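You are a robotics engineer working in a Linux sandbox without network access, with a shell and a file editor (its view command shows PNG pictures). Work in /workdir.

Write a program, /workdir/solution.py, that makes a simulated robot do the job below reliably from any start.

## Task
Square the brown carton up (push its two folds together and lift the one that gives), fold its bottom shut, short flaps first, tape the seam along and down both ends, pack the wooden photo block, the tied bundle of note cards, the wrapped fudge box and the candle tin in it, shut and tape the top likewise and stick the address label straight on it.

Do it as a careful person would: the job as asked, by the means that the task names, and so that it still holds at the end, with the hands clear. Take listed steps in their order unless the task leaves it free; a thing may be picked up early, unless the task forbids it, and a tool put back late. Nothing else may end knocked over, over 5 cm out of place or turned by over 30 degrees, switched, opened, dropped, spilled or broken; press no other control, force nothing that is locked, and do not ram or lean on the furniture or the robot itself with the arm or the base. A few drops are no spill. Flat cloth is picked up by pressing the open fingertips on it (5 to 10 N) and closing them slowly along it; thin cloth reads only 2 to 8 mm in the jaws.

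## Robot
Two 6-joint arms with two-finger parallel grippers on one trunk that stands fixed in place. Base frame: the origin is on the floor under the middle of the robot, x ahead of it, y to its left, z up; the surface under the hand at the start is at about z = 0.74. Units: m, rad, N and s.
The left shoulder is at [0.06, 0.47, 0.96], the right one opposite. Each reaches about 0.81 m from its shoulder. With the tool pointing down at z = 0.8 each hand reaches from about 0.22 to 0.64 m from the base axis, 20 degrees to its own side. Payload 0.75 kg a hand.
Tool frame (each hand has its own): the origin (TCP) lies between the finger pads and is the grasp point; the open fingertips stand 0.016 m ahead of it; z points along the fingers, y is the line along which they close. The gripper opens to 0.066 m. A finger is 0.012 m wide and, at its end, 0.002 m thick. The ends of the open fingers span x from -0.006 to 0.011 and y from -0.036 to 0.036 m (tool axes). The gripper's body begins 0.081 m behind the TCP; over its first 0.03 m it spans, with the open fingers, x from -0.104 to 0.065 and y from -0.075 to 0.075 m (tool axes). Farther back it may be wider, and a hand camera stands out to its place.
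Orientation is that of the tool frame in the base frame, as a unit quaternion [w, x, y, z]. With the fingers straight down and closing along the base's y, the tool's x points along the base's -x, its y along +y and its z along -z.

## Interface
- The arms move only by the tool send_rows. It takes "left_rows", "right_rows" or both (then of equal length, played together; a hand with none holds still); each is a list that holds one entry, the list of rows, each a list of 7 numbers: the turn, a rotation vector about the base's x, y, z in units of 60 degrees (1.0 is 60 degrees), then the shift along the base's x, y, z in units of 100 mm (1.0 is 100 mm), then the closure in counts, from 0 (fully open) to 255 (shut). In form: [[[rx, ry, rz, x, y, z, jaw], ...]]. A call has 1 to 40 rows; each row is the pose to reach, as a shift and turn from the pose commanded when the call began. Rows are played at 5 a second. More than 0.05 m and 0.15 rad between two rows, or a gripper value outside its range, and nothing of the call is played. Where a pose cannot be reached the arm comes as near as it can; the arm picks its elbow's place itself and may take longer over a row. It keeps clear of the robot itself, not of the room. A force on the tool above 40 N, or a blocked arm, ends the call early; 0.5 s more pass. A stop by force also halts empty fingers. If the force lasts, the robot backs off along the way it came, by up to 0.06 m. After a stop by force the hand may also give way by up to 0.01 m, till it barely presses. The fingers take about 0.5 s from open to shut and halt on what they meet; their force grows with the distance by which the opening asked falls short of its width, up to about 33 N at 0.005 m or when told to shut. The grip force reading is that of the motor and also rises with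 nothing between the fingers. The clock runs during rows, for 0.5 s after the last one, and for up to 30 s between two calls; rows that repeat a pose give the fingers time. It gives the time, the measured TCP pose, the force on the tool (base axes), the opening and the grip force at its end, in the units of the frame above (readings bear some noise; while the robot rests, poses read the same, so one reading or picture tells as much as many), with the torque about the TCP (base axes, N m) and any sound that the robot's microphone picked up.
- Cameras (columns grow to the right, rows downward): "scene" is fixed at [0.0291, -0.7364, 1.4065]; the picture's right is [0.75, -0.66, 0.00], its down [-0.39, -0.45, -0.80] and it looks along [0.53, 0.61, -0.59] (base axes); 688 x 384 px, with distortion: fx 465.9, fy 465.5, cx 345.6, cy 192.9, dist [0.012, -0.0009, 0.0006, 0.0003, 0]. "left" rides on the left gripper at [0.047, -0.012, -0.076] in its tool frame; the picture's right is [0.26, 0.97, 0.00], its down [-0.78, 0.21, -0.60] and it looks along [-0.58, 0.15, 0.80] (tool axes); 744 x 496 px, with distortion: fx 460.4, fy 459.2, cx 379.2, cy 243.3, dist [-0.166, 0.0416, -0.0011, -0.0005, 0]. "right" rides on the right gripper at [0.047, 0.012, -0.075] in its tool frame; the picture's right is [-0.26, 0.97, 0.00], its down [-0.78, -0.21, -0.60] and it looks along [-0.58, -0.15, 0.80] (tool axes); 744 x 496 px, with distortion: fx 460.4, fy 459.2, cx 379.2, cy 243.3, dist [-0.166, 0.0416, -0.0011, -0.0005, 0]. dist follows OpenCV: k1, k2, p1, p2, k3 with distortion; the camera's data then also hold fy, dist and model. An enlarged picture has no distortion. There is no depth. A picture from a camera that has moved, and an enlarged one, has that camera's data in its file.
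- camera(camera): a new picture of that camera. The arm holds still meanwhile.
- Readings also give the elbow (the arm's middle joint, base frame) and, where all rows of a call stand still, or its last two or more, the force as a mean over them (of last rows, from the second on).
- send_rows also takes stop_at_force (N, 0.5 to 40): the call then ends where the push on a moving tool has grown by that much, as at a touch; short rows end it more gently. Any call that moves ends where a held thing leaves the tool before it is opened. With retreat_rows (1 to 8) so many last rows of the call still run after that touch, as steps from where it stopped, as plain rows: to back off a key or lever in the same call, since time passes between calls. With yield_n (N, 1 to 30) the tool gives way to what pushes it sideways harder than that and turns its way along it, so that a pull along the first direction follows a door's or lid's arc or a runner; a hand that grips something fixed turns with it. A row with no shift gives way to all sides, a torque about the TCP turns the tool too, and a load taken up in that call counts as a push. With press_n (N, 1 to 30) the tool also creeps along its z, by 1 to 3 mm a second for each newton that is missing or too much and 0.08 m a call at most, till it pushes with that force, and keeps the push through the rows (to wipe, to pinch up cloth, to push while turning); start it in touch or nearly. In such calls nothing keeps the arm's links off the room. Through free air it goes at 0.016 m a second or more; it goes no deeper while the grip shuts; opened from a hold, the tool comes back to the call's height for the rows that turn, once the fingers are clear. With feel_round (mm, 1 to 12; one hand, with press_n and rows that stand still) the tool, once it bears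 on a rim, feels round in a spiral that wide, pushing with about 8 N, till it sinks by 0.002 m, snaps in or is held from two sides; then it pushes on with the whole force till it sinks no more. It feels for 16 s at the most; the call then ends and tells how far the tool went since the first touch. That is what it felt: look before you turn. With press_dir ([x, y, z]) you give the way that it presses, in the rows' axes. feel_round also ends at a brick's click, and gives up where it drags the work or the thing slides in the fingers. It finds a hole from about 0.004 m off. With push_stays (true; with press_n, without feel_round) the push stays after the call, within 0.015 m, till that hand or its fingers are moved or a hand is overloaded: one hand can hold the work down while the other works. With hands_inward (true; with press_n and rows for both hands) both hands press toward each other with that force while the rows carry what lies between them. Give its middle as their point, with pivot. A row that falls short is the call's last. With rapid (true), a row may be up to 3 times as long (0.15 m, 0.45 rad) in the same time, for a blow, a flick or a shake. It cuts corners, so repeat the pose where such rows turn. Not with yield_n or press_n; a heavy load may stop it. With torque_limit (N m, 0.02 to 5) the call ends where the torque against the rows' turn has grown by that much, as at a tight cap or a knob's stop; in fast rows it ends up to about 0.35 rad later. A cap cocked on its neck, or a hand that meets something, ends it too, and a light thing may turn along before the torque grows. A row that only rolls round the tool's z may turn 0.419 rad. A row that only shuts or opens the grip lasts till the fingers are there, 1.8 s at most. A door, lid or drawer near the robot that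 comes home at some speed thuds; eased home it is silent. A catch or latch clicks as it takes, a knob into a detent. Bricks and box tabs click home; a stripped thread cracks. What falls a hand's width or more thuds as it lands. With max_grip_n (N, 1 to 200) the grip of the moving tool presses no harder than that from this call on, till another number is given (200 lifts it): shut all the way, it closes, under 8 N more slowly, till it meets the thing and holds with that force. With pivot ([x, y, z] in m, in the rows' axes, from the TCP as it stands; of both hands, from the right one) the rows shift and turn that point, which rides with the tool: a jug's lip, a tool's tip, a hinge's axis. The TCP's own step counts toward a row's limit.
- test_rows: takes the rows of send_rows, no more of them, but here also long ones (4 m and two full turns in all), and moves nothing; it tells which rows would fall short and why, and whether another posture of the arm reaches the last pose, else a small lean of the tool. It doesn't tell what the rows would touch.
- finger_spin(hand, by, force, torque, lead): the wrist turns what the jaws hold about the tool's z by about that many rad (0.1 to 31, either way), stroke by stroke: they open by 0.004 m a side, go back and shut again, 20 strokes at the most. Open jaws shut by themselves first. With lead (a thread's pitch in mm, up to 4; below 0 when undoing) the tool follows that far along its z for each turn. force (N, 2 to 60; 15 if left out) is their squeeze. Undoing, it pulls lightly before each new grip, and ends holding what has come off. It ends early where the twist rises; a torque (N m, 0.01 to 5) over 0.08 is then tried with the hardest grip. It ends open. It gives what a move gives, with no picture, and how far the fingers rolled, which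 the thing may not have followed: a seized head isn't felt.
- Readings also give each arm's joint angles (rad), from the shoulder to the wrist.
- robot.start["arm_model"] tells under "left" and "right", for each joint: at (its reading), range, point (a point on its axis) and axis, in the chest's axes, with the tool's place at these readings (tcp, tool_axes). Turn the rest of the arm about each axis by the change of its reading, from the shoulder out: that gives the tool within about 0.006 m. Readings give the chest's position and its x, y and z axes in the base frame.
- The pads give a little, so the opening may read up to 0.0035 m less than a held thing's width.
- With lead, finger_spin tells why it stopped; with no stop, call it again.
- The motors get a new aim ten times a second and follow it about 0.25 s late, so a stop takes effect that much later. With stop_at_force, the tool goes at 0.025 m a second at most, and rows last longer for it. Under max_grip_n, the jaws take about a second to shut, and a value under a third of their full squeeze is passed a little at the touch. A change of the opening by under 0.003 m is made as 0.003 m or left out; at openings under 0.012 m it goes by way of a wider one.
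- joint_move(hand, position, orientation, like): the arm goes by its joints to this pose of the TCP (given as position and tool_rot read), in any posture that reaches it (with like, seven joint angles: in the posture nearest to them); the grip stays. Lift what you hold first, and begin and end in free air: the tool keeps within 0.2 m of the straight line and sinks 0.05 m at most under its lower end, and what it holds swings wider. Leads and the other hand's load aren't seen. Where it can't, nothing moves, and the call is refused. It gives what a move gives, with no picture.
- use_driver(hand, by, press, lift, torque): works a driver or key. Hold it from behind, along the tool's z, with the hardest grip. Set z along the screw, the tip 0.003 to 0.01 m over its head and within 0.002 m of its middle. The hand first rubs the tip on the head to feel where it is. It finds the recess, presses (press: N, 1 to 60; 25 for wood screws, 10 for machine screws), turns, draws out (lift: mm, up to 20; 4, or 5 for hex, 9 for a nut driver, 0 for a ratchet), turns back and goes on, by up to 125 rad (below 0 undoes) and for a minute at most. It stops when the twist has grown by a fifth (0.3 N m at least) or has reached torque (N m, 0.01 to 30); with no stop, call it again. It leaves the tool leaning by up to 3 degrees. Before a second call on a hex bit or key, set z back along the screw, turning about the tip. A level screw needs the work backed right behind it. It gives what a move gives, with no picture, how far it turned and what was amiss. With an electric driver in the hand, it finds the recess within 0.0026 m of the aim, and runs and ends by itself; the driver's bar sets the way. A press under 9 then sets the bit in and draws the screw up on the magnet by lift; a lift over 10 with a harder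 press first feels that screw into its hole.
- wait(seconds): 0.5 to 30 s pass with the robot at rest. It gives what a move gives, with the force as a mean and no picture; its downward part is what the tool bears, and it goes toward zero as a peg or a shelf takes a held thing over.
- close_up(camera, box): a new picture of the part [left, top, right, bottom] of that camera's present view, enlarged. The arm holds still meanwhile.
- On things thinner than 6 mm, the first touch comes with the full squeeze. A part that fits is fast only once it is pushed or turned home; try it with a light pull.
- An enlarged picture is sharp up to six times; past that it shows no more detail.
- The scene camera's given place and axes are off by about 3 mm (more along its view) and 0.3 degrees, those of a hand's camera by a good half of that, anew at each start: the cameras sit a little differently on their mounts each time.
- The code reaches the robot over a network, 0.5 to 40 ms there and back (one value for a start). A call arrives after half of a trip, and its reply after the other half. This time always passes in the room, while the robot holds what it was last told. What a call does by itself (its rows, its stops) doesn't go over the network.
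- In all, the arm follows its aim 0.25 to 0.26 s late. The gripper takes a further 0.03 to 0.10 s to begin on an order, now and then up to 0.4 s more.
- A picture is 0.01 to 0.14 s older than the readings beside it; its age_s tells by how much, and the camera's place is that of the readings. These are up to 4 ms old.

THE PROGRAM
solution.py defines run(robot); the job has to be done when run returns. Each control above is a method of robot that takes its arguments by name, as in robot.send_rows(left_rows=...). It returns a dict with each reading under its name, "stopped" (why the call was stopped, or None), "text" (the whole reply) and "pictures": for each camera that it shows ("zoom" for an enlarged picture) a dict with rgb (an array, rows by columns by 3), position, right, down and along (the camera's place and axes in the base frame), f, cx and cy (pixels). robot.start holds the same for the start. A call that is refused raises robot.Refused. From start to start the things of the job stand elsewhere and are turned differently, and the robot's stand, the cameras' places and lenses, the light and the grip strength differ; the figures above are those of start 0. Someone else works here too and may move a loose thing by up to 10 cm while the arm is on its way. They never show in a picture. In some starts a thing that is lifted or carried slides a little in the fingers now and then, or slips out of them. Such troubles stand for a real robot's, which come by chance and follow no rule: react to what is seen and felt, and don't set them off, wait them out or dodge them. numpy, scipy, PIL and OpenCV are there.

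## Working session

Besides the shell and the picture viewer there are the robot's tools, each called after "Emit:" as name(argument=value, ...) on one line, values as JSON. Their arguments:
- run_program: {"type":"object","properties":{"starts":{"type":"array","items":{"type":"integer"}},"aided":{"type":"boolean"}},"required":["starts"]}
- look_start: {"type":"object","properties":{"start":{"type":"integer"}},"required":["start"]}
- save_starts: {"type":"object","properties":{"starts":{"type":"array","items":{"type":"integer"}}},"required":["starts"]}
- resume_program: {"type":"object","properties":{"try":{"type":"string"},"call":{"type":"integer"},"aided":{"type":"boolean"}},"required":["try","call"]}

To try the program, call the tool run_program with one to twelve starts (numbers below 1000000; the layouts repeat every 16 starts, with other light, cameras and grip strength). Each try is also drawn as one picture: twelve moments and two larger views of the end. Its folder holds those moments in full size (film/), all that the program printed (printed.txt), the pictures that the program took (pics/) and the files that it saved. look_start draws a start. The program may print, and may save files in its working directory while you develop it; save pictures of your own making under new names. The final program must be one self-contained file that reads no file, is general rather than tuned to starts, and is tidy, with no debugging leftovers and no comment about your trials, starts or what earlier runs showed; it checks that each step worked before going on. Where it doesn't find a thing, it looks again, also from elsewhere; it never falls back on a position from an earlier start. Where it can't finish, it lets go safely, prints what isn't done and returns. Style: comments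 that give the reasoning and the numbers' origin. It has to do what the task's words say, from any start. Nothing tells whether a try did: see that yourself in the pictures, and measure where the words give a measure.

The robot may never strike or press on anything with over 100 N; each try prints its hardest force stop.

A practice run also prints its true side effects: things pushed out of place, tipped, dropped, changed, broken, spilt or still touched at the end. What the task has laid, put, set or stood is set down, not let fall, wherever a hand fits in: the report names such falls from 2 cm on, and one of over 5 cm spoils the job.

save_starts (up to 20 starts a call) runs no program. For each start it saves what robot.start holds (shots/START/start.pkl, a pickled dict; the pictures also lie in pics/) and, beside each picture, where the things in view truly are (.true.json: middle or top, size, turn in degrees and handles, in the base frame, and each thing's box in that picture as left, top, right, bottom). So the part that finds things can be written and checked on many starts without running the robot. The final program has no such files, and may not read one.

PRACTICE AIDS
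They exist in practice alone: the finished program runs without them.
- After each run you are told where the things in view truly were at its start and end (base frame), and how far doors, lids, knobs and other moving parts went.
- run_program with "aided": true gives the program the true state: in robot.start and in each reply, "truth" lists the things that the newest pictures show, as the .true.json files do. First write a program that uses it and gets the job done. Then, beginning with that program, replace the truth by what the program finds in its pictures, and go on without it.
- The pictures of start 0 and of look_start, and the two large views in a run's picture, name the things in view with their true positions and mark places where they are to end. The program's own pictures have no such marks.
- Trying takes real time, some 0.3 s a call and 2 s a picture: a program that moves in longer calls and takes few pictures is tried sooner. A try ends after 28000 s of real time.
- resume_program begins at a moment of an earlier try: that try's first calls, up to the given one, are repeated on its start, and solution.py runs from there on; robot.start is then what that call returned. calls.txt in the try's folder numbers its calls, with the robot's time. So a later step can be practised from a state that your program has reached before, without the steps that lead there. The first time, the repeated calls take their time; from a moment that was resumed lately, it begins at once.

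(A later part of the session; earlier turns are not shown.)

```bash
cd /workdir; cat src/f_sight.py src/g_things.py src/x_dev.py
```

```text
# Colours as steps from the table's grey in the plane (log R/G, log B/G), where light and shadow look alike:
# the step's direction and spread in degrees, and the lengths at which it begins to count, counts fully, is too long.
PAINTS = {"card": (-57, 14, 0.10, 0.22, 0.8), "mint": (-147, 28, 0.03, 0.10, 0.5), "pink": (15, 25, 0.06, 0.16, 0.7),
          "purple": (62, 20, 0.08, 0.30, 1.6), "photo": (-96, 16, 0.08, 0.30, 2.0), "red": (-4, 16, 0.25, 0.60, 2.5),
          "orange": (-66, 16, 0.55, 0.85, 2.5), "slate": (120, 30, 0.015, 0.05, 0.25)}


def sample(image, uv, fill=0.0):
    """The image's values at the pixels uv."""
    flat = np.clip(uv, -9, 9999).astype(np.float32).reshape(-1, 2)
    rows = np.resize(flat, (len(flat) // 500 + 1, 500, 2))  # remap takes no side over 32767
    out = cv2.remap(image, rows, None, cv2.INTER_LINEAR, borderValue=(fill,) * 3)
    return out.reshape((-1,) + image.shape[2:])[:len(flat)].reshape(uv.shape[:-1] + image.shape[2:])


class Picture:
    """A view made ready for searching. `grey` is the table's colour in that camera, `hidden_by` what is in the way."""

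    def __init__(self, view, grey=(0, 0), hidden_by=()):
        self.view, self.eye, self.hidden_by = view, view.T[:3, 3], list(hidden_by)
        self.image = cv2.GaussianBlur(view.rgb.astype(np.float32), (0, 0), 0.8)
        free = ~finger_mask(view, 8) if view.arm else np.ones((view.h, view.w), bool)
        self.free = cv2.erode(free.astype(np.float32), np.ones((5, 5)), borderValue=0)
        log = np.log(cv2.GaussianBlur(self.image, (0, 0), 1.0) + 4)
        self.light = log[..., 1] - np.median(log[..., 1][free])
        self.chroma = log[..., ::2] - log[..., 1:2] - np.float32(grey)
        self.paints = {}

    def paint(self, name):
        """How much each pixel looks like that paint, 0 to 1."""
        if name not in self.paints:
            length = np.linalg.norm(self.chroma, axis=2)
            if name == "light":
                like = np.clip((self.light + 1.4) / 1.7, 0, 1)
            elif name == "edge":
                layers = np.dstack([self.light, 1.5 * self.chroma])
                slope = np.linalg.norm(np.dstack(np.gradient(layers, axis=(0, 1))), axis=2)
                like = cv2.GaussianBlur(np.clip(slope / 0.05 - 0.4, 0, 1), (0, 0), 1.5)
            else:
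                way, spread, some, full, most = PAINTS[name]
                off = wrap(np.arctan2(self.chroma[..., 1], self.chroma[..., 0]) / DEG - way, 360) / spread
                like = np.exp(-off ** 4 / 2) * np.interp(length, (some, full, most, most * 1.2), (0, 1, 1, 0))
            self.paints[name] = like.astype(np.float32)
        return self.paints[name]

    def pixels(self, points):
        """Where the points show, and whether they do."""
        uv = self.view.project(points)
        seen = (sample(self.free, uv) > 0.99) & ((points - self.eye) @ self.view.T[:3, 2] > 0.03)
        for solid in self.hidden_by:
            seen &= ~solid.hides(self.eye, points.reshape(-1, 3)).reshape(seen.shape)
        return uv, seen

    def contrast(self, ends, reach):
        """For pieces of line in the picture: their normals, and the edge strength at offsets along these."""
        along = ends[:, 1] - ends[:, 0]
        normal = np.c_[-along[:, 1], along[:, 0]] / (np.linalg.norm(along, axis=1, keepdims=True) + 1e-9)
        offsets = np.arange(-reach - 1, reach + 1.01, 0.5)
        points = ends[:, :1] + along[:, None] * np.linspace(0.1, 0.9, 7)[:, None]
        uv = points[:, :, None] + normal[:, None, None] * offsets[:, None]
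        # Averaging along the piece wipes out grain and print. Steps count relative to the brightness, so that
        # they are the same in a shadow; a step in colour counts more, as no shadow makes one.
        rgb = sample(self.image, uv).mean(1)
        step = (rgb[:, 4:] - rgb[:, :-4]) / (rgb[:, 4:] + rgb[:, :-4] + 24) * 2
        grey = step.mean(2)
        strength = np.sqrt(grey ** 2 + 4 * ((step - grey[..., None]) ** 2).sum(2))
        return normal, offsets[2:-2], strength * (sample(self.free, uv[:, 3, 2:-2]) > 0.99)


def table_grey(views):
    """The table's colour in these views of one camera: the commonest nearly grey colour at its level."""
    spots = np.stack(np.meshgrid(np.arange(0.3, 0.6, 0.004), np.arange(-0.6, 0.15, 0.004), [TABLE]), -1).reshape(-1, 3)
    colours = []
    for view in views:
        picture = Picture(view)
        uv, seen = picture.pixels(spots)
        colours.append(sample(picture.chroma, uv[seen])[sample(picture.light, uv[seen]) > -0.3])
    counts, r, b = np.histogram2d(*np.concatenate(colours).T, bins=(60, 40), range=((-0.3, 0.3), (-0.22, 0.18)))
    i, j = np.unravel_index(cv2.GaussianBlur(counts, (0, 0), 1.5).argmax(), counts.shape)
    return vec(r[i], b[j]) + 0.005


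def colour_match(pictures, spots, places):
    """For each place (x, y, yaw): how well the spots, a list of (paint, weight, points), look as they should."""
    c, s = np.cos(places[:, 2:]), np.sin(places[:, 2:])
    score = np.zeros(len(places))
    for paint, weight, p in spots:
        points = np.stack(np.broadcast_arrays(places[:, :1] + c * p[:, 0] - s * p[:, 1],
                                              places[:, 1:2] + s * p[:, 0] + c * p[:, 1], TABLE + p[:, 2]), -1)
        like, count = np.zeros(points.shape[:2]), np.zeros(points.shape[:2])
        for picture in pictures:
            uv, seen = picture.pixels(points)
            like += sample(picture.paint(paint), uv) * seen
            count += seen
        score += weight * like.sum(1) / (count.sum(1) + 0.15 * len(p))  # a place that is barely seen scores little
    return score


def search(pictures, spots, low, high, step):
    """The place between `low` and `high` with the best colour match, on finer and finer grids; and its score."""
    low, high, step = vec(*low), vec(*high), vec(*step)
    for _ in range(3):
        axes = [np.linspace(a, b, math.ceil((b - a) / d - 1e-6) + 1) for a, b, d in zip(low, high, step)]
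        places = np.stack(np.meshgrid(*axes), -1).reshape(-1, 3)
        score = np.concatenate([colour_match(pictures, spots, places[i:i + 3000]) for i in range(0, len(places), 3000)])
        best = places[score.argmax()]
        low, high, step = best - step * (high > low), best + step * (high > low), step / 2.5
    return best, score.max()


def edge_misses(picture, variants, width, only=None, step=0.012):
    """Compare the edges of variants[0], a list of solids, with the picture, out to about `width` (m) beside them.

    Gives for each piece of edge in sight: how far off the picture shows it (pixels), how clearly (0 to 1), the
    width in pixels, and how far it moves in each of the other variants.
    """
    parts = variants[0]
    own = [part.edges(picture.eye, step)[:None if only is None or k in only else 0] / part.half
           for k, part in enumerate(parts)]
    index = np.repeat(np.arange(len(parts)), [len(e) for e in own])
    ends = np.array([np.concatenate([apply(q.T, e * q.half) for q, e in zip(v, own)]) for v in variants])
    uv, seen = picture.pixels(ends[0])
    middle = ends[0].mean(1)
    keep = seen.all(1) & (np.linalg.norm(uv[:, 1] - uv[:, 0], axis=1) > 3)
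    for k, part in enumerate(parts):
        keep &= (index == k) | ~part.grown(-0.0005).hides(picture.eye, middle)
    if not keep.any():
        return np.zeros(0), np.zeros(0), np.zeros(0), np.zeros((0, len(variants) - 1))
    sigma = np.maximum(width * picture.view.K[0, 0] / np.linalg.norm(middle[keep] - picture.eye, axis=1), 1.2)
    normal, offsets, strength = picture.contrast(uv[keep], math.ceil(min(2.5 * sigma.max(), 60)))
    peak = (strength >= np.roll(strength, 1, 1)) & (strength >= np.roll(strength, -1, 1))
    peak[:, [0, -1]] = False
    merit = peak * strength ** 2 / (strength ** 2 + 0.12 ** 2) * np.exp(-(offsets / sigma[:, None]) ** 2 / 2)
    rows, at = np.arange(len(merit)), np.clip(merit.argmax(1), 1, len(offsets) - 2)
    a, b, c = (strength[rows, at + k] for k in (-1, 0, 1))
    miss = offsets[at] + np.clip(0.25 * (c - a) / np.maximum(2 * b - a - c, 1e-6), -0.25, 0.25)
    moved = picture.view.project(ends[:, keep].mean(2))
    return miss, merit[rows, at], sigma, ((moved[1:] - moved[0]) * normal).sum(2).T


def edge_support(pictures, parts, width=0.0012, only=None):
    """The share of the parts' edges in sight that the pictures show; little if few are in sight."""
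    merit = np.concatenate([edge_misses(picture, [parts], width, only)[1] for picture in pictures])
    return np.minimum(merit / 0.4, 1).sum() / (len(merit) + 3)


class Fit:
    """Fits the edges of model(p), a list of solids, to pictures, starting at a guess for p with this spread.

    The band in which edges are looked for shrinks from `reach` to about a pixel.
    """

    def __init__(self, pictures, model, guess, spread, reach=0.006):
        guess, spread = np.array(guess, float), np.array(spread, float)
        self.p = guess.copy()
        for width in np.r_[np.geomspace(reach, 0.0012, 7), 0.0012]:
            variants = [model(self.p)] + [model(self.p + 1e-4 * e) for e in np.eye(len(guess))]
            H, g = np.diag(spread ** -2), (guess - self.p) / spread ** 2
            for picture in pictures:
                miss, merit, sigma, J = edge_misses(picture, variants, width)
                weighted = J.T * merit / sigma ** 2 / 1e-4
                H, g = H + weighted @ J / 1e-4, g + weighted @ miss
            self.p = self.p + np.linalg.solve(H, g)
        self.doubt = np.sqrt(np.diag(np.linalg.inv(H)))
        self.support = edge_support(pictures, model(self.p))


def patch(x0, x1, y0, y1, z, n=5, m=5):
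    """An even grid of points on a level rectangle."""
    return np.array([(x, y, z) for x in np.linspace(x0, x1, n) for y in np.linspace(y0, y1, m)])


def ring(x, y, radius, z, n=16):
    return np.array([vec(x, y, z) + radius * heading(a) for a in np.arange(n) * 2 * math.pi / n])


def outline(a, b, z, n=6):
    """Points round a level rectangle with the half sizes a and b."""
    return np.array([p for s in (-1, 1) for t in np.linspace(-1, 1, 2 * n + 1)[1::2]
                     for p in ((s * a, t * b, z), (t * a, s * b, z))])


class Thing:
    """Something rigid on the table. `parts` and `spots` are in its own axes, with the origin on the table."""

    def __init__(self, name, parts, spots, yaws, grid, details=(), clutter=()):
        self.name, self.parts, self.spots, self.yaws, self.grid = name, parts, spots, yaws, grid
        self.details = list(details)  # spots that are worth a test only near the thing
        self.clutter = list(clutter)  # parts that stand in the way but show no clean edges
        self.place = None

    @property
    def T(self):
        return on_table(*self.place)

    @property
    def solids(self):
        return put(self.parts + self.clutter, self.T)

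    def fit(self, pictures, place, reach):
        turn = 0.1 if self.yaws[1] > self.yaws[0] else 1e-4
        return Fit(pictures, lambda p: put(self.parts, on_table(*p)), place, (0.01, 0.01, turn), reach)

    def find(self, pictures, low, high):
        """Search the part of the table between two corners. Gives the fit and the colour score."""
        step, turn = self.grid
        place, score = search(pictures, self.spots, (*low, self.yaws[0]), (*high, self.yaws[1]), (step, step, turn))
        if self.details:
            place = search(pictures, self.spots + self.details, (*place[:2] - 0.02, self.yaws[0]),
                           (*place[:2] + 0.02, self.yaws[1]), (0.004, 0.004, 9 * DEG))[0]
        fit = self.fit(pictures, place, step / 4)
        return fit, colour_match(pictures, self.spots, fit.p[None])[0]


def ware(name, width, length, height, paint):
    """A thing to pack; its x runs across its narrow side. Without a length it is round."""
    a = width / 2
    if length is None:
        spots = [(paint, 1, ring(0, 0, 0.65 * a, height, 10)), (paint, -0.5, ring(0, 0, a + 0.012, height, 10))]
        return Thing(name, [drum(0, 0, a, 0, height)], spots, (0, 0), (0.012, 1), [("edge", 1, ring(0, 0, a, height))])
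    b = length / 2
    spots = [(paint, 1, patch(-0.6 * a, 0.6 * a, -0.7 * b, 0.7 * b, height, 2, 4)),
             (paint, -0.5, outline(a + 0.012, b + 0.012, height, 2))]
    details = [("edge", 1.5, outline(a, b, height)), ("edge", -0.7, outline(a + 0.009, b + 0.009, height / 2))]
    return Thing(name, [block(-a, a, -b, b, 0, height)], spots, (-90 * DEG, 90 * DEG), (0.012, 60 * DEG), details)


def wares():
    return [ware("photo block", 0.054, 0.076, 0.024, "photo"), ware("note cards", 0.052, 0.074, 0.020, "mint"),
            ware("fudge box", 0.050, 0.068, 0.034, "pink"), ware("candle tin", 0.052, None, 0.035, "purple")]


def flat_carton():
    """Its x runs from the left fold to the right one; the bottom flaps lie toward -y, the robot's side."""
    spots = [("card", 1, np.r_[outline(0.155, 0.105, 0.006, 4), patch(-0.08, 0.08, -0.04, 0.04, 0.006, 2, 2)]),
             ("card", -1, outline(0.185, 0.133, 0.004, 4))]
    parts = [block(-0.171, 0.171, -0.048, 0.048, 0, 0.007), block(-0.169, 0.169, -0.119, 0.119, 0, 0.0069)]
    return Thing("flat carton", parts, spots, (-140 * DEG, -40 * DEG), (0.025, 12 * DEG))


GUN_AXIS = 0.029  # height of the lying gun's middle plane


def tape_gun():
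    """The origin is under the roller, x points from the handle to the roller, y to the side of the tape roll."""
    parts = [block(-0.294, -0.167, 0.021, 0.042, 0.012, 0.046), drum(-0.1055, 0.060, 0.054, 0.005, 0.054),
             drum(0, 0, 0.012, 0.004, 0.054)]
    spots = [("red", 1, ring(-0.1055, 0.060, 0.025, 0.055, 8)), ("orange", 1, ring(-0.1055, 0.060, 0.046, 0.054, 10)),
             ("red", 1, patch(-0.285, -0.175, 0.028, 0.035, 0.046, 6, 2)),
             ("red", -0.5, patch(-0.285, -0.175, 0.0, 0.063, 0.03, 4, 2))]
    return Thing("tape gun", parts, spots, (-60 * DEG, 60 * DEG), (0.016, 10 * DEG),
                 clutter=[block(-0.18, 0.0, 0.0, 0.06, 0, 0.054)])


LABEL_LEVEL = 0.075


def address_label():
    """The label on its feeder; x runs along it, from the end that stands out."""
    z = LABEL_LEVEL
    rim = np.r_[patch(-0.01, 0.075, -0.049, 0.049, z, 5, 2), patch(0.072, 0.072, -0.03, 0.03, z, 1, 4)]
    inner = patch(-0.045, 0.045, -0.03, 0.03, z, 5, 3)
    spots = [("light", 1, inner), ("light", -1, rim), ("slate", 1, rim), ("slate", -0.5, inner)]
    details = [("edge", 1, outline(0.057, 0.038, z)), ("light", 1, outline(0.054, 0.035, z))]
    return Thing("address label", [block(-0.057, 0.057, -0.038, 0.038, z - 0.0004, z)], spots, (-60 * DEG, 60 * DEG),
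                 (0.012, 12 * DEG), details, [block(-0.034, 0.086, -0.06, 0.06, 0, z - 0.001)])


def straight_edge(pictures, low, high, span, across):
    """Find a long straight edge at the table's level that crosses the axis `across` (0 or 1) between low and high.

    Gives where it crosses, in the middle of the span.
    """
    places, along = np.arange(low, high, 0.002), np.linspace(*span, 14)
    slopes = np.arange(-4, 4.1, 0.5) * DEG
    points = np.zeros((len(slopes), len(places), len(along), 3)) + TABLE
    points[..., across] = places[:, None] + slopes[:, None, None] * (along - along.mean())
    points[..., 1 - across] = along
    step, count = 0, 0
    for picture in pictures:
        (a, seen_a), (b, seen_b) = (picture.pixels(points + s * 0.003 * np.eye(3)[across]) for s in (-1, 1))
        seen = seen_a & seen_b & (sample(picture.paint("card"), b if across == 0 else a) < 0.3)
        step = step + np.clip(sample(picture.light, b) - sample(picture.light, a), -0.25, 0.25) * seen
        count = count + seen
    score = step.sum(2) / (count.sum(2) + 10) * (1 if across == 0 else -1)
    return places[np.unravel_index(score.argmax(), score.shape)[1]], score.max() / 0.25


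CARD = 0.0035  # the card's thickness
LONG, WIDE = 0.1 + CARD / 2, 0.07 + CARD / 2  # from the box's middle to the middle planes of its walls
FLAP = 0.07
RIM_BOTTOM_UP, RIM_UPRIGHT = 0.167, 0.098  # height of the long flaps' creases; the short ones' lie 4 mm lower


class Box:
    """The squared carton, standing. Its x runs along the seam, toward the robot's right."""

    def __init__(self, place, rim):
        self.place, self.rim = vec(*place), rim
        self.corner = 90 * DEG  # angle from the long walls to the short ones
        self.flaps = np.zeros(4)  # inward angles of the upper flaps at -x, +x (short) and -y, +y (long)

    @property
    def T(self):
        return on_table(*self.place)

    @property
    def top(self):
        return self.rim + CARD / 2

    @property
    def solids(self):
        return self.model(np.r_[self.place, self.corner, self.flaps])

    def model(self, p):
        u, v = X * LONG, heading(p[3]) * WIDE
        walls, flaps = [], []
        for middle, along, hinge, angle in zip((-u, u, -v, v), (-v, v, u, -u), self.rim - vec(4, 4, 0, 0) / 1e3, p[4:]):
            F = on_table(*p[:3]) @ pose(middle + Z * hinge, rot_z(math.atan2(along[1], along[0])))
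            half = np.linalg.norm(along)
            walls.append(block(-half, half, -CARD / 2, CARD / 2, -hinge, 0).moved(F))
            flaps.append(block(CARD - half, half - CARD, -CARD / 2, CARD / 2, 0, FLAP).moved(F @ pose(R=rot(X, -angle))))
        return walls + flaps

    def find(self, pictures, within, loose):
        """Fit the box up to `within` from where it is thought to be; the flaps in `loose` may be 40 degrees off."""
        state = np.r_[self.place, self.corner, self.flaps]
        spread = np.r_[0.01, 0.01, 0.1, 0.1, [0.15 if k in loose else 0.05 for k in range(4)]]
        parts = self.model(np.r_[0, 0, 0, state[3:]])
        spots = [("card", 1, np.concatenate([part.grown(-0.004).skin(0.05)[::2] for part in parts]) - Z * TABLE)]
        span = vec(within, within, 0.15 + 3 * within)
        place = search(pictures, spots, self.place - span, self.place + span, (0.014, 0.014, 0.12))[0]
        fit = max((Fit(pictures, self.model, np.r_[p, state[3:]], spread, 0.008) for p in (self.place, place)),
                  key=lambda f: f.support)
        if not loose:
            return fit
        state = fit.p.copy()
        for k in loose:
            tries = [np.r_[state[:4 + k], self.flaps[k] + a, state[5 + k:]] for a in np.arange(-40, 41, 4) * DEG]
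            state = max(tries, key=lambda p: edge_support(pictures, self.model(p), 0.0025, [4 + k]))
        return max(fit, Fit(pictures, self.model, state, spread, 0.004), key=lambda f: f.support)


import pickle, builtins, os, time, traceback
from PIL import Image
np.set_printoptions(suppress=True,precision=4,linewidth=200)
_LOG=open('out.txt','w')
def print(*a): builtins.print(*a,file=_LOG,flush=True)
RESUME=None
class _P(pickle.Pickler):
    def persistent_id(s,o): return o.__name__ if isinstance(o,type) and globals().get(o.__name__) is o and o.__module__=='<run_path>' else None
class _U(pickle.Unpickler):
    def persistent_load(s,n): return globals()[n]
class Dev(Rig):
    def __init__(s,robot):
        s.n=0; s.truth={}; s.now={}; s.log=[]; s.last=robot.start; s.marks={}; s.mem={}; s.npic=0
        Rig.__init__(s,robot); s.note(robot.start)
    def note(s,r):
        if r.get('truth'): s.now={t['name']:t for t in r['truth']}; s.truth.update(s.now)
    def call(s,name,**kw):
        r=Rig.call(s,name,**kw); s.n+=1; s.last=r; s.note(r)
        ex=[l for l in r['text'].split('\n') if not l.startswith(('left_','right_','chest','time','left joints','right joints','stops so far'))]
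        if ex and name not in('camera','close_up'): print(f'  [{s.n}] !',[e[:230] for e in ex])
        if 'time' in r: s.t=r['time']
        s.log.append((s.n,name,{k:v for k,v in kw.items() if 'rows' not in k},[(a.pose,a.goal,a.force,a.width) for a in s.arms],r.get('truth')))
        return r
    def play(s,paths,jaws=None,**kw):
        ok=Rig.play(s,paths,jaws,**kw)
        if ok: s.log.append((s.n,'stiff',{},[(a.side,a.chain.ik(a.cmd,a.flip),a.q_read.copy(),a.force,a.torque,a.way.copy(),a.load) for a in paths],None))
        return ok
    def placed(s,view,source):
        v=Rig.placed(s,view,source); d=dict(v.__dict__); d['arm']=source and source.side; d['truth']=s.now; d['mount']=source and source.mount
        d['hands']=[(a.q.copy(),a.width) for a in s.arms]
        d['rgb']=cv2.imencode('.png',v.rgb)[1]; os.makedirs('views',exist_ok=True); pickle.dump(d,open(f'views/{s.n:04d}.pkl','wb')); return v
    def show(s,a,tag=''):
        e=rotvec(a.pose[:3,:3]@a.goal[:3,:3].T)/DEG
        print(f"[{s.n}] {tag} {a.side[0]} tip={np.round(a.tip,4)} lag={np.round(a.lag*1000,1)} rot={np.round(e,1)} F={a.force} w={a.width}")
    def mark(s,name):
        st={k:v for k,v in s.__dict__.items() if k not in('robot','log','marks','last')}
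        os.makedirs('marks',exist_ok=True); f=open(f'marks/{name}.pkl','wb'); _P(f).dump(st); f.close(); print('== mark',name,'call',s.n)
    def cstate(s,tag='',src=None):
        v=s.look(src); c=s.now.get('brown carton')
        print(f'[{s.n}]',tag,c and (c['centre'],c['yaw'],c['tilt']),' '.join(''.join(w[0] for w in k[13:].replace(' flap','').split())+f"={t['now']:.1f}" for k,t in sorted(s.now.items()) if 'now' in t and 'carton' in k and abs(t['now'])>1.5 and k[13:] not in('back wall','right wall'))); return v
def upgrade(d):
    for a in d.arms:
        for k,v in dict(astray=False,push=np.zeros(3),push_at=vec(0,0,TIP)).items(): a.__dict__.setdefault(k,v)
def run(robot):
    if RESUME:
        d=Dev.__new__(Dev); d.__dict__.update(_U(open(f'/workdir/runs/{RESUME[0]}/marks/{RESUME[1]}.pkl','rb')).load()); d.robot=robot; d.log=[]; d.last=robot.start
        upgrade(d)
    else: d=Dev(robot)
    try: main(d,d.left,d.right)
    except Exception: print(traceback.format_exc())
    finally: pickle.dump(d.log,open('log.pkl','wb'))
def cframe(d):
    c=d.truth['brown carton']; c0=np.array(c['centre']); c0[2]=0.74
    ex=heading(c['yaw']*DEG); return c0,ex,np.cross(Z,ex)
def touch(d,arms,dirn=-Z,step=0.002,most=20):
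    todo=list(arms)
    for k in range(most):
        d.play({a:[shifted(a.goal,dirn*step)] for a in todo})
        for a in list(todo):
            if a.lag@-dirn>0.004: todo.remove(a); d.show(a,'touch')
        if not todo: break
```

```bash
cd /workdir; for f in e20.py e9.py e12.py e14.py gunlib.py e23.py; do echo "#### $f"; cat $f; done
```

```text
#### e20.py
def main(d,L,R):
    views,points,x,good=calibrate(d); print(good); d.mem.update(points=points,x=x); d.mark('calib')
    for a,eyes in ((L,((0.36,0.25,1.17,0),(0.36,0.07,1.17,0))),(R,((0.36,-0.12,1.2,0),(0.36,-0.3,1.2,10),(0.36,-0.48,1.2,-20),(0.36,-0.64,1.2,0)))):
        for e in eyes:
            d.swing(a,eye_pose(a,vec(*e[:3]),vec(0.41,e[1],TABLE),e[3]*DEG)); d.look(a)
        park(d,a)
    d.look(None); d.mark('survey')
#### e9.py
RESUME=('030_start11','dragged')
def main(d,L,R):
    F=carton_frame(d); c0,ex,ey=cframe(d); P=lambda x,y,z:apply(F,(x,y-0.02,z))
    def RL(a): return aim(ex*math.sin(a*DEG)-Z*math.cos(a*DEG),-ex)
    def RR(a): return aim(-ex*math.sin(a*DEG)-Z*math.cos(a*DEG),-ex)
    def hook(p,a=17): return at_tip(p,RR(a))@pose((0,0.033,0))
    R.push_at=vec(0,-0.033,TIP)
    def state(): print('    L',np.round(apply(inv(F),L.tip)*1e3,1),np.round(L.force@F[:3,:3],1),'R',np.round(apply(inv(F)@R.pose,R.push_at)*1e3,1),np.round(R.force@F[:3,:3],1),'dist',round(1e3*np.linalg.norm(L.tip-apply(R.pose,R.push_at)),1))
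    d.play({L:d.by_joints(L,at_tip(P(-0.112,0,0.07),RL(30))),R:d.by_joints(R,hook(P(0.252,0,0.07)))},{L:SHUT,R:OPEN})
    d.both(at_tip(P(-0.112,0,-0.002),RL(30)),hook(P(0.252,0,-0.004)),step=0.008); state(); zero=apply(R.pose,R.push_at)[2]-0.74
    h=0.0078
    d.both(at_tip(P(-0.112,0,0.001),RL(30)),hook(P(0.252,0,0.016)),step=0.008)
    d.go(R,hook(P(0.252,0,zero+h)),step=0.008); d.settle(R,within=0.0005); state()
    d.both(at_tip(P(-0.102,0,0.001),RL(30)),hook(P(0.238,0,zero+h)),step=0.004); state()
    L.push=ex*22-Z*2; R.push=-ex*22; d.both(L.goal,R.goal); state()
    x0=(L.tip-c0)@ex+0.1015
    B=lambda th,r=0.138:P(x0+0.1+r*math.cos(th*DEG),0,0.0035+r*math.sin(th*DEG))
    th0=2
    for th,f in ((10,22),(20,14),(35,8),(55,3)):
        ths=np.linspace(th0,th,max(1,(th-th0)//3)+1)[1:]; m=(th+th0)/2*DEG; th0=th
        R.push=-(ex*math.cos(m)+Z*math.sin(m))*f; L.push=ex*f*math.cos(m)-Z*2
        d.play({R:[hook(B(t)) for t in ths],L:[L.goal]}); state()
    d.cstate('open'); d.mark('open')
    L.push=R.push=np.zeros(3)
    pA,pC=L.tip,apply(R.pose,R.push_at); e1=unit(pC-pA); slope=math.asin(e1[2]); span=lambda th:math.sqrt(0.2**2+0.14**2+2*0.2*0.14*math.cos(th*DEG))
    extra=np.linalg.norm(pC-pA)-span(55); print('extra',extra)
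    def hold(s):
        th,mx,my,mz,yaw,sl,roll,bl,br=s
        M=rot_z(yaw*DEG)@rot_y(-sl*DEG)@rot(X,-roll*DEG); e1,e2,e3=M.T; h=(span(th)+extra)/2; m=vec(mx,my,mz)
        def tool(z): return np.column_stack([-e2,np.cross(z,-e2),z])
        return at_tip(m-e1*h,tool(e1*math.cos(bl*DEG)-e3*math.sin(bl*DEG))),at_tip(m+e1*h,tool(-e1*math.cos(br*DEG)-e3*math.sin(br*DEG)))@pose((0,0.033,0))
    s0=vec(55,*(pA+pC)/2,math.atan2(e1[1],e1[0])/DEG,slope/DEG,0,60+slope/DEG,73-slope/DEG)
    for s1,n in (((65,0.42,-0.12,0.74+0.10,-90,0,0,50,45),12),((65,0.42,-0.12,0.74+0.19,-90,0,20,15,15),12),((65,0.42,-0.12,0.74+0.19,-90,0,90,0,0),16),((70,0.42,-0.12,0.74+0.138,-80,0,90,0,0),10),((100,0.42,-0.12,0.74+0.138,-75,0,90,0,0),10),((135,0.42,-0.12,0.74+0.138,-70,0,90,0,0),12)):
        s1=vec(*s1); PP=[hold(s0+(s1-s0)*(k+1)/n) for k in range(n)]; s0=s1
        d.play({L:[p[0] for p in PP],R:[p[1] for p in PP]}); state(); d.cstate(s1[0])
    d.mark('bent')
    for th in (110,90,70,50):
        s1=s0.copy(); s1[0]=th; PP=[hold(s0+(s1-s0)*(k+1)/6) for k in range(6)]; s0=s1
        d.play({L:[p[0] for p in PP],R:[p[1] for p in PP]}); d.cstate(th)
    d.mark('standing')
#### e12.py
RESUME=('039_start11','over')
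def main(d,L,R):
    span=lambda th:math.sqrt(0.2**2+0.14**2+2*0.2*0.14*math.cos(th*DEG)); extra=0.0047
    def hold(s):
        th,mx,my,mz,yaw,sl,roll,bl,br=s
        M=rot_z(yaw*DEG)@rot_y(-sl*DEG)@rot(X,-roll*DEG); e1,e2,e3=M.T; h=(span(th)+extra)/2; m=vec(mx,my,mz)
        def tool(z): return np.column_stack([-e2,np.cross(z,-e2),z])
        return at_tip(m-e1*h,tool(e1*math.cos(bl*DEG)-e3*math.sin(bl*DEG))),at_tip(m+e1*h,tool(-e1*math.cos(br*DEG)-e3*math.sin(br*DEG)))@pose((0,0.033,0))
    s0=vec(70,0.42,-0.12,0.74+0.138,-70,0,90,0,0)
    def to(n=10,**kw):
        nonlocal s0
        s1=s0.copy()
        for k,v in kw.items(): s1['th mx my mz yaw'.split().index(k)]=v
        PP=[hold(s0+(s1-s0)*(k+1)/n) for k in range(n)]; s0=s1
        d.play({L:[p[0] for p in PP],R:[p[1] for p in PP]}); d.cstate(kw)
    to(th=112); to(4,mz=0.9); to(12,mx=0.385,my=-0.06,yaw=-72); to(th=70)
    d.both(shifted(L.goal,Z*0.15+Y*0.02),shifted(R.goal,Z*0.15-Y*0.02)); d.cstate('up')
    B=box_frame(d); print(B[:3,3]); P=lambda *p:apply(B,p)
    if B[0,3]>0.405: B=pose((0.385,-0.06,TABLE),rot_z(-106*DEG))
    d.mark('placed')
    def short(s,th,r,ax):
        t=th*DEG; p=vec(0.098-r*math.sin(t)+0.006*math.cos(t),0.0,0.163+r*math.cos(t)+0.006*math.sin(t))*vec(s,1,1)
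        return at_tip(P(*p),lean(B,s*ax,0,(-1,0,0)))
    ex=B[:3,0]
    d.play({L:d.by_joints(L,shifted(short(-1,0,0.05,40),-ex*0.04+Z*0.06)),R:d.by_joints(R,shifted(short(1,0,0.05,40),ex*0.04+Z*0.06))},{L:SHUT,R:SHUT})
    d.both(short(-1,-10,0.05,40),short(1,-10,0.05,40)); d.cstate('pre'); rel(d,B,L,R)
    rr=lambda t:np.interp(t,(0,90,140),(0.05,0.042,0.04)); ax=lambda t:np.interp(t,(0,90,140),(40,30,20))
    def arc(a,b):
        ts=np.linspace(a,b,int(abs(b-a)/8)+2)[1:]
        d.play({L:[short(-1,t,rr(t),ax(t)) for t in ts],R:[short(1,t,rr(t),ax(t)) for t in ts]}); d.cstate(b); rel(d,B,L,R)
    for a,b in ((-10,5),(5,15),(15,30),(30,45),(45,70),(70,90)): arc(a,b)
    d.look(L); d.look(R)
    d.mark('short90')
    arc(90,0)
#### e14.py
RESUME=('041_start11','shorts')
def main(d,L,R):
    B=box_frame(d); print(B[:3,3]); P=lambda *p:apply(B,p); ex,ey=B[:3,0],B[:3,1]
    def short(s,th,r,ax):
        t=th*DEG; p=vec(0.098-r*math.sin(t)+0.006*math.cos(t),0.015,0.163+r*math.cos(t)+0.006*math.sin(t))*vec(s,1,1)
        return at_tip(P(*p),lean(B,s*ax,-6,(-1,0,0)))
    rr=lambda t:np.interp(t,(0,90,140),(0.05,0.042,0.04)); ax=lambda t:np.interp(t,(0,90,130,150),(40,30,16,8))
    def arc(a,b,f):
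        ts=np.linspace(a,b,int(abs(b-a)/10)+2)[1:]
        for s,arm in ((-1,L),(1,R)): arm.push=-f*(s*ex*math.cos(b*DEG)+Z*math.sin(b*DEG))
        d.play({L:[short(-1,t,rr(t),ax(t)) for t in ts],R:[short(1,t,rr(t),ax(t)) for t in ts]}); d.cstate(b); rel(d,B,L,R)
    d.both(short(-1,60,0.045,35),short(1,60,0.045,35))
    arc(60,130,5); d.call('wait',seconds=30); d.cstate('held'); arc(130,60,0)
    arc(60,130,5); arc(130,143,5); arc(143,60,0)
    arc(60,130,5); arc(130,143,5); d.call('wait',seconds=15); d.cstate('held'); arc(143,60,0)
    d.both(shifted(L.goal,Z*0.1-ex*0.05),shifted(R.goal,Z*0.1+ex*0.05)); d.call('wait',seconds=30); d.cstate('free'); d.mark('shorts')
    d.both(short(-1,60,0.045,35),short(1,60,0.045,35))
    arc(60,130,5); arc(130,155,5); d.call('wait',seconds=5); d.cstate('held'); d.look(L); arc(155,60,0)
    d.both(shifted(L.goal,Z*0.1-ex*0.05),shifted(R.goal,Z*0.1+ex*0.05)); d.cstate('free'); d.mark('shorts2')
#### gunlib.py
def gun_frame(d):
    g=d.truth['red tape gun']; return pose(g['centre'],rot_z(g['yaw']*DEG))@pose((0.1455,-0.0475,0))
def gun_grip(tilt,u=-0.191,depth=0.021):
    # tool pose in the gun frame; the tips reach `depth` below the handle's middle
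    z=vec(math.sin(tilt),0,-math.cos(tilt)); return at_tip(vec(u,0.031,0)+z*depth/math.cos(tilt),aim(z,Y))
def gun_at(p,s,alpha):
    # roller centre p, travel along s (horizontal), contact angle alpha against a level surface
    u=-Z*math.cos(alpha)+s*math.sin(alpha); w=np.cross(s,-Z); return pose(p,np.column_stack([u,np.cross(w,u),w]))
def szoom(d,p,half=60):
    u=(d.mem.get('sv') or d.mem.setdefault('sv',d.look(None))).project(p); u=np.clip(u,(half,half*.56),(688-half,384-half*.56)); return d.zoom(None,[u[0]-half,u[1]-half*.56,u[0]+half,u[1]+half*.56])
def gstate(d,H=None):
    g=d.now.get('red tape gun')
    if not g: return print('   gun unseen')
    out=''
    if H is not None:
        G=d.right.pose@inv(H); out=f"centre err(uvw) {np.round((apply(inv(G),g['centre'])-(-0.1455,0.0475,0))*1e3,1)} handle err {np.round((apply(inv(G),g['handles'][0])-(-0.2388,0.031,0))*1e3,1)}"
    print('   gun',g['centre'],g['yaw'],g['tilt'],out,[k for k in d.now if 'tape' in k])
def stand_up(G,H,top,yaw1,to):
    P=[]; yaw0=math.atan2(G[1,0],G[0,0]); grip=(G@H)[:3,3]
    for th in np.arange(3,top+1,3)*DEG:
        Rm=rot_z(yaw0+(yaw1-yaw0)*min(1,th/(50*DEG)))@rot_y(th); F=pose((0,0,0),Rm); p=grip+(to-grip)*th/(top*DEG)-(F@H)[:3,3]; p[2]=TABLE-apply(F,(0.008,0,-0.029))[2]
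        P.append(pose(p,Rm)@H)
    return P
def peek(d,a,eye,tgt,zmin=0.84):
    rng=np.random.default_rng(0); best=None
    for k in range(1500):
        e=eye+rng.normal(0,1,3)*0.1*k/1500; r=rng.uniform(-2,2); T=eye_pose(a,e,tgt,r); q=a.chain.ik(T)
        if a.chain.margin(q)<0.15 or abs(q[3])>2.3: continue
        Hp=apply(T,[(0,0,0.02),(-0.11,0,-0.12),(0.06,0,-0.09),(0,.08,-.09),(0,-.08,-.09)])
        if Hp[:,2].min()<zmin or Hp[:,0].max()>0.62: continue
        c=np.linalg.norm(e-eye)+0.02*abs(r)
        if best is None or c<best[0]: best=(c,T)
    d.swing(a,best[1])
def carton_frame(d):
    c0,ex,ey=cframe(d); return pose(c0,np.column_stack([ex,ey,Z]))
def walls(d):
    F=carton_frame(d); print('    ',{k[13:]:np.round(apply(inv(F),t['pivot'])*1e3,1).tolist() for k,t in d.now.items() if 'wall' in k})
def rel(d,F,*arms):
    print('    ',*[f"{a.side[0]} tip {np.round(apply(inv(F),a.tip)*1e3,1)} lag {np.round(a.lag@F[:3,:3]*1e3,1)} F {np.round(a.force@F[:3,:3],1)} w {a.width}" for a in arms])
def box_frame(d,up='bottom'):
    # from the truth: origin under the box's middle, x along the seam (to the right wall), y to the back
    c=d.truth['brown carton']; f=np.array(c['centre']); ex=heading(c['yaw']*DEG); ey=np.cross(Z,ex)
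    th=d.truth['brown carton left wall']['now']*DEG; s=1 if up=='bottom' else -1
    m=f+0.0717*(s*ey*math.sin(th)+ex*math.cos(th)); m[2]=TABLE
    return pose(m,np.column_stack([ex,ey,Z]))
def lean(B,ax,ay,yv):
    # fingers down, the hand leaning toward +x / +y of the frame by these angles (deg); closing along yv
    return aim(B[:3,:3]@-vec(math.tan(ax*DEG),math.tan(ay*DEG),1),B[:3,:3]@vec(*yv))
def grip_b(u=-0.185,depth=0.017,tilt=0):
    return gun_grip(tilt,u,depth)@pose(R=rot_z(math.pi))
def rise(G,H,turn,to,top=63):
    # handle up, the nose on the table; the gun turns by `turn` meanwhile and the grip goes to `to`
    P=[]; yaw0=math.atan2(G[1,0],G[0,0]); grip=(G@H)[:3,3]
    for s in np.linspace(0,1,22)[1:]:
        F=pose((0,0,0),rot_z(yaw0+turn*s)@rot_y(s*top*DEG)); p=grip+(to-grip)*s-(F@H)[:3,3]; p[2]=TABLE-apply(F,(0.008,0,-0.029))[2]
        P.append(pose(p,F[:3,:3])@H)
    return P
def gun_path(arm,G,H,to,end,delta):
    yaw0=math.atan2(G[1,0],G[0,0]); grip=(G@H)[:3,3]; P=[]; T1=100*DEG
    for s in np.linspace(0,1,25):
        th=max(0,(s-0.3)/0.7); F=pose((0,0,0),rot_z(yaw0+(T1-yaw0)*np.interp(s,(0,0.3,1),(0,0.55,1)))@rot_y(th*63*DEG)@rot(X,-delta*max(0,1-th*2))); p=grip+(to-grip)*min(1,s/0.5)-(F@H)[:3,3]
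        p[2]=TABLE-0.063*0-apply(F,(0.008,0,-0.029))[2] if th>0 else grip[2]-(F@H)[2,3]
        if 0<th<0.3: p[2]=(th*p[2]+(0.3-th)*(grip[2]-(F@H)[2,3]))/0.3 if False else p[2]
        P.append(pose(p,F[:3,:3])@H)
    y2=math.atan2(end[1,2],end[0,2])%(2*math.pi); p1=P[-1][:3,3]; p2=(end@H)[:3,3]; A=[]
    for s in np.linspace(0,1,25)[1:]:
        A.append(pose(p1+(p2-p1)*s+Z*0.04*math.sin(s*math.pi),rot_z(T1+(y2-T1)*s)@rot_y((63+27*min(1,2*s))*DEG)@H[:3,:3]))
    return P,A
def ubox(d):
    t=d.truth['brown carton inside']; a=t['yaw']*DEG
    if math.cos(a+50*DEG)<0: a+=math.pi
    return pose((*t['top'][:2],TABLE),rot_z(a))
def best(arm,T,flip=False):
    o=[T,T@pose(R=rot_z(math.pi))]; return max(o,key=lambda T:arm.chain.margin(arm.chain.ik(T,flip)))
#### e23.py
RESUME=('042_start11','shorts2')
def main(d,L,R):
    B=box_frame(d); P=lambda *p:apply(B,p); ex,ey=B[:3,0],B[:3,1]
    T=at_tip(P(0,-0.0718,0.207),lean(B,15,0,(0,1,0)))
    if R.chain.margin(R.chain.ik(T))<R.chain.margin(R.chain.ik(T@pose(R=rot_z(math.pi)))): T=T@pose(R=rot_z(math.pi))
    print(R.chain.ik(T))
    d.play({L:d.by_joints(L,PARK['left']),R:d.by_joints(R,shifted(T,Z*0.07))},{R:100}); d.go(R,T); d.grip(R,SHUT); d.show(R); d.cstate('pinched')
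    B2=pose((0.375,-0.01,TABLE),rot_z(-50*DEG)); M=inv(B)@T
    d.play({R:[blend(B,B2,s)@M for s in np.linspace(0,1,16)[1:]]}); d.settle(R); d.grip(R,100); d.shift(R,Z*0.07); d.cstate('moved')
    B=box_frame(d); print(B[:3,3]); ex,ey=B[:3,0],B[:3,1]; B=B2 if B[0,0]<0 else B; ex,ey=B[:3,0],B[:3,1]
    def long(s,th):
        r=0.055; t=th*DEG; p=vec(0,0.069-r*math.sin(t)+0.006*math.cos(t),0.167+r*math.cos(t)+0.006*math.sin(t))*vec(1,-s,1)
        p[0]=s*np.interp(th,(50,90),(0,0.008))
        return at_tip(P(*p),lean(B,s*35,-s*33,(0,s,0)))
    d.play({L:d.by_joints(L,shifted(long(-1,-15),Z*0.06)),R:d.by_joints(R,shifted(long(1,-15),Z*0.06))},{L:SHUT,R:SHUT})
    d.both(long(-1,-15),long(1,-15)); d.cstate('pre'); print(L.q,R.q)
    def arc2(a,b,f):
        ts=np.linspace(a,b,int(abs(b-a)/8)+2)[1:]
        for s,arm in ((-1,L),(1,R)): arm.push=-f*(-s*ey*math.cos(b*DEG)+Z*math.sin(b*DEG))
        d.play({L:[long(-1,t) for t in ts],R:[long(1,t) for t in ts]}); d.cstate(b); rel(d,B,L,R)
    for a,b,f in ((-15,25,3),(25,60,6),(60,90,6)): arc2(a,b,f)
    d.call('wait',seconds=7)
    arc2(90,30,0); d.both(shifted(L.goal,Z*0.05-ex*0.05),shifted(R.goal,Z*0.05+ex*0.05)); d.cstate('free'); d.mark('longs')
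    T=at_tip(P(-0.06,0,0.23),lean(B,-20,0,(0,-1,0)))
    d.play({L:d.by_joints(L,T),R:d.by_joints(R,PARK['right'])},{L:110,R:OPEN})
    L.push=-Z*10; d.go(L,at_tip(P(-0.06,0,0.171),T[:3,:3]),step=0.006); d.cstate('hold'); rel(d,B,L)
    d.look(R); print(d.truth['red tape gun'],R.offset); d.mem['B']=B; d.mark('hold')
    G=gun_frame(d); H=grip_b()
    for delta in np.arange(2,12,0.5)*DEG:
        PP,A=gun_path(R,G,H,vec(0.42,-0.48,0),gun_at(P(0.2,0,0.125),-ex,0),delta)
        if all(R.chain.margin(R.chain.ik(T,True)-R.offset)>0.03 and R.chain.ik(T,True)[3]>0 for T in PP): break
    print('delta',delta/DEG)
    d.swing(R,shifted(PP[0],Z*0.2),True); d.show(R); print(R.q); R.flip=True
    d.go(R,shifted(PP[0],Z*0.05)); d.settle(R); d.go(R,PP[0],step=0.015); d.show(R); d.grip(R,SHUT); d.show(R); d.look(R); gstate(d,H)
    d.play({R:PP[1:8]}); d.show(R); d.look(R); gstate(d,H)
    R.load,R.load_at=0.3,apply(inv(H),(-0.13,0.045,0))
    d.play({R:PP[8:]}); d.show(R); d.look(R); gstate(d,H)
    R.load=0.4
    d.play({R:A}); d.show(R); print(R.q); d.look(R); gstate(d,H); szoom(d,P(0.2,0,0.2),90)
    d.mem.update(H=H,B=B); d.mark('gun')
```

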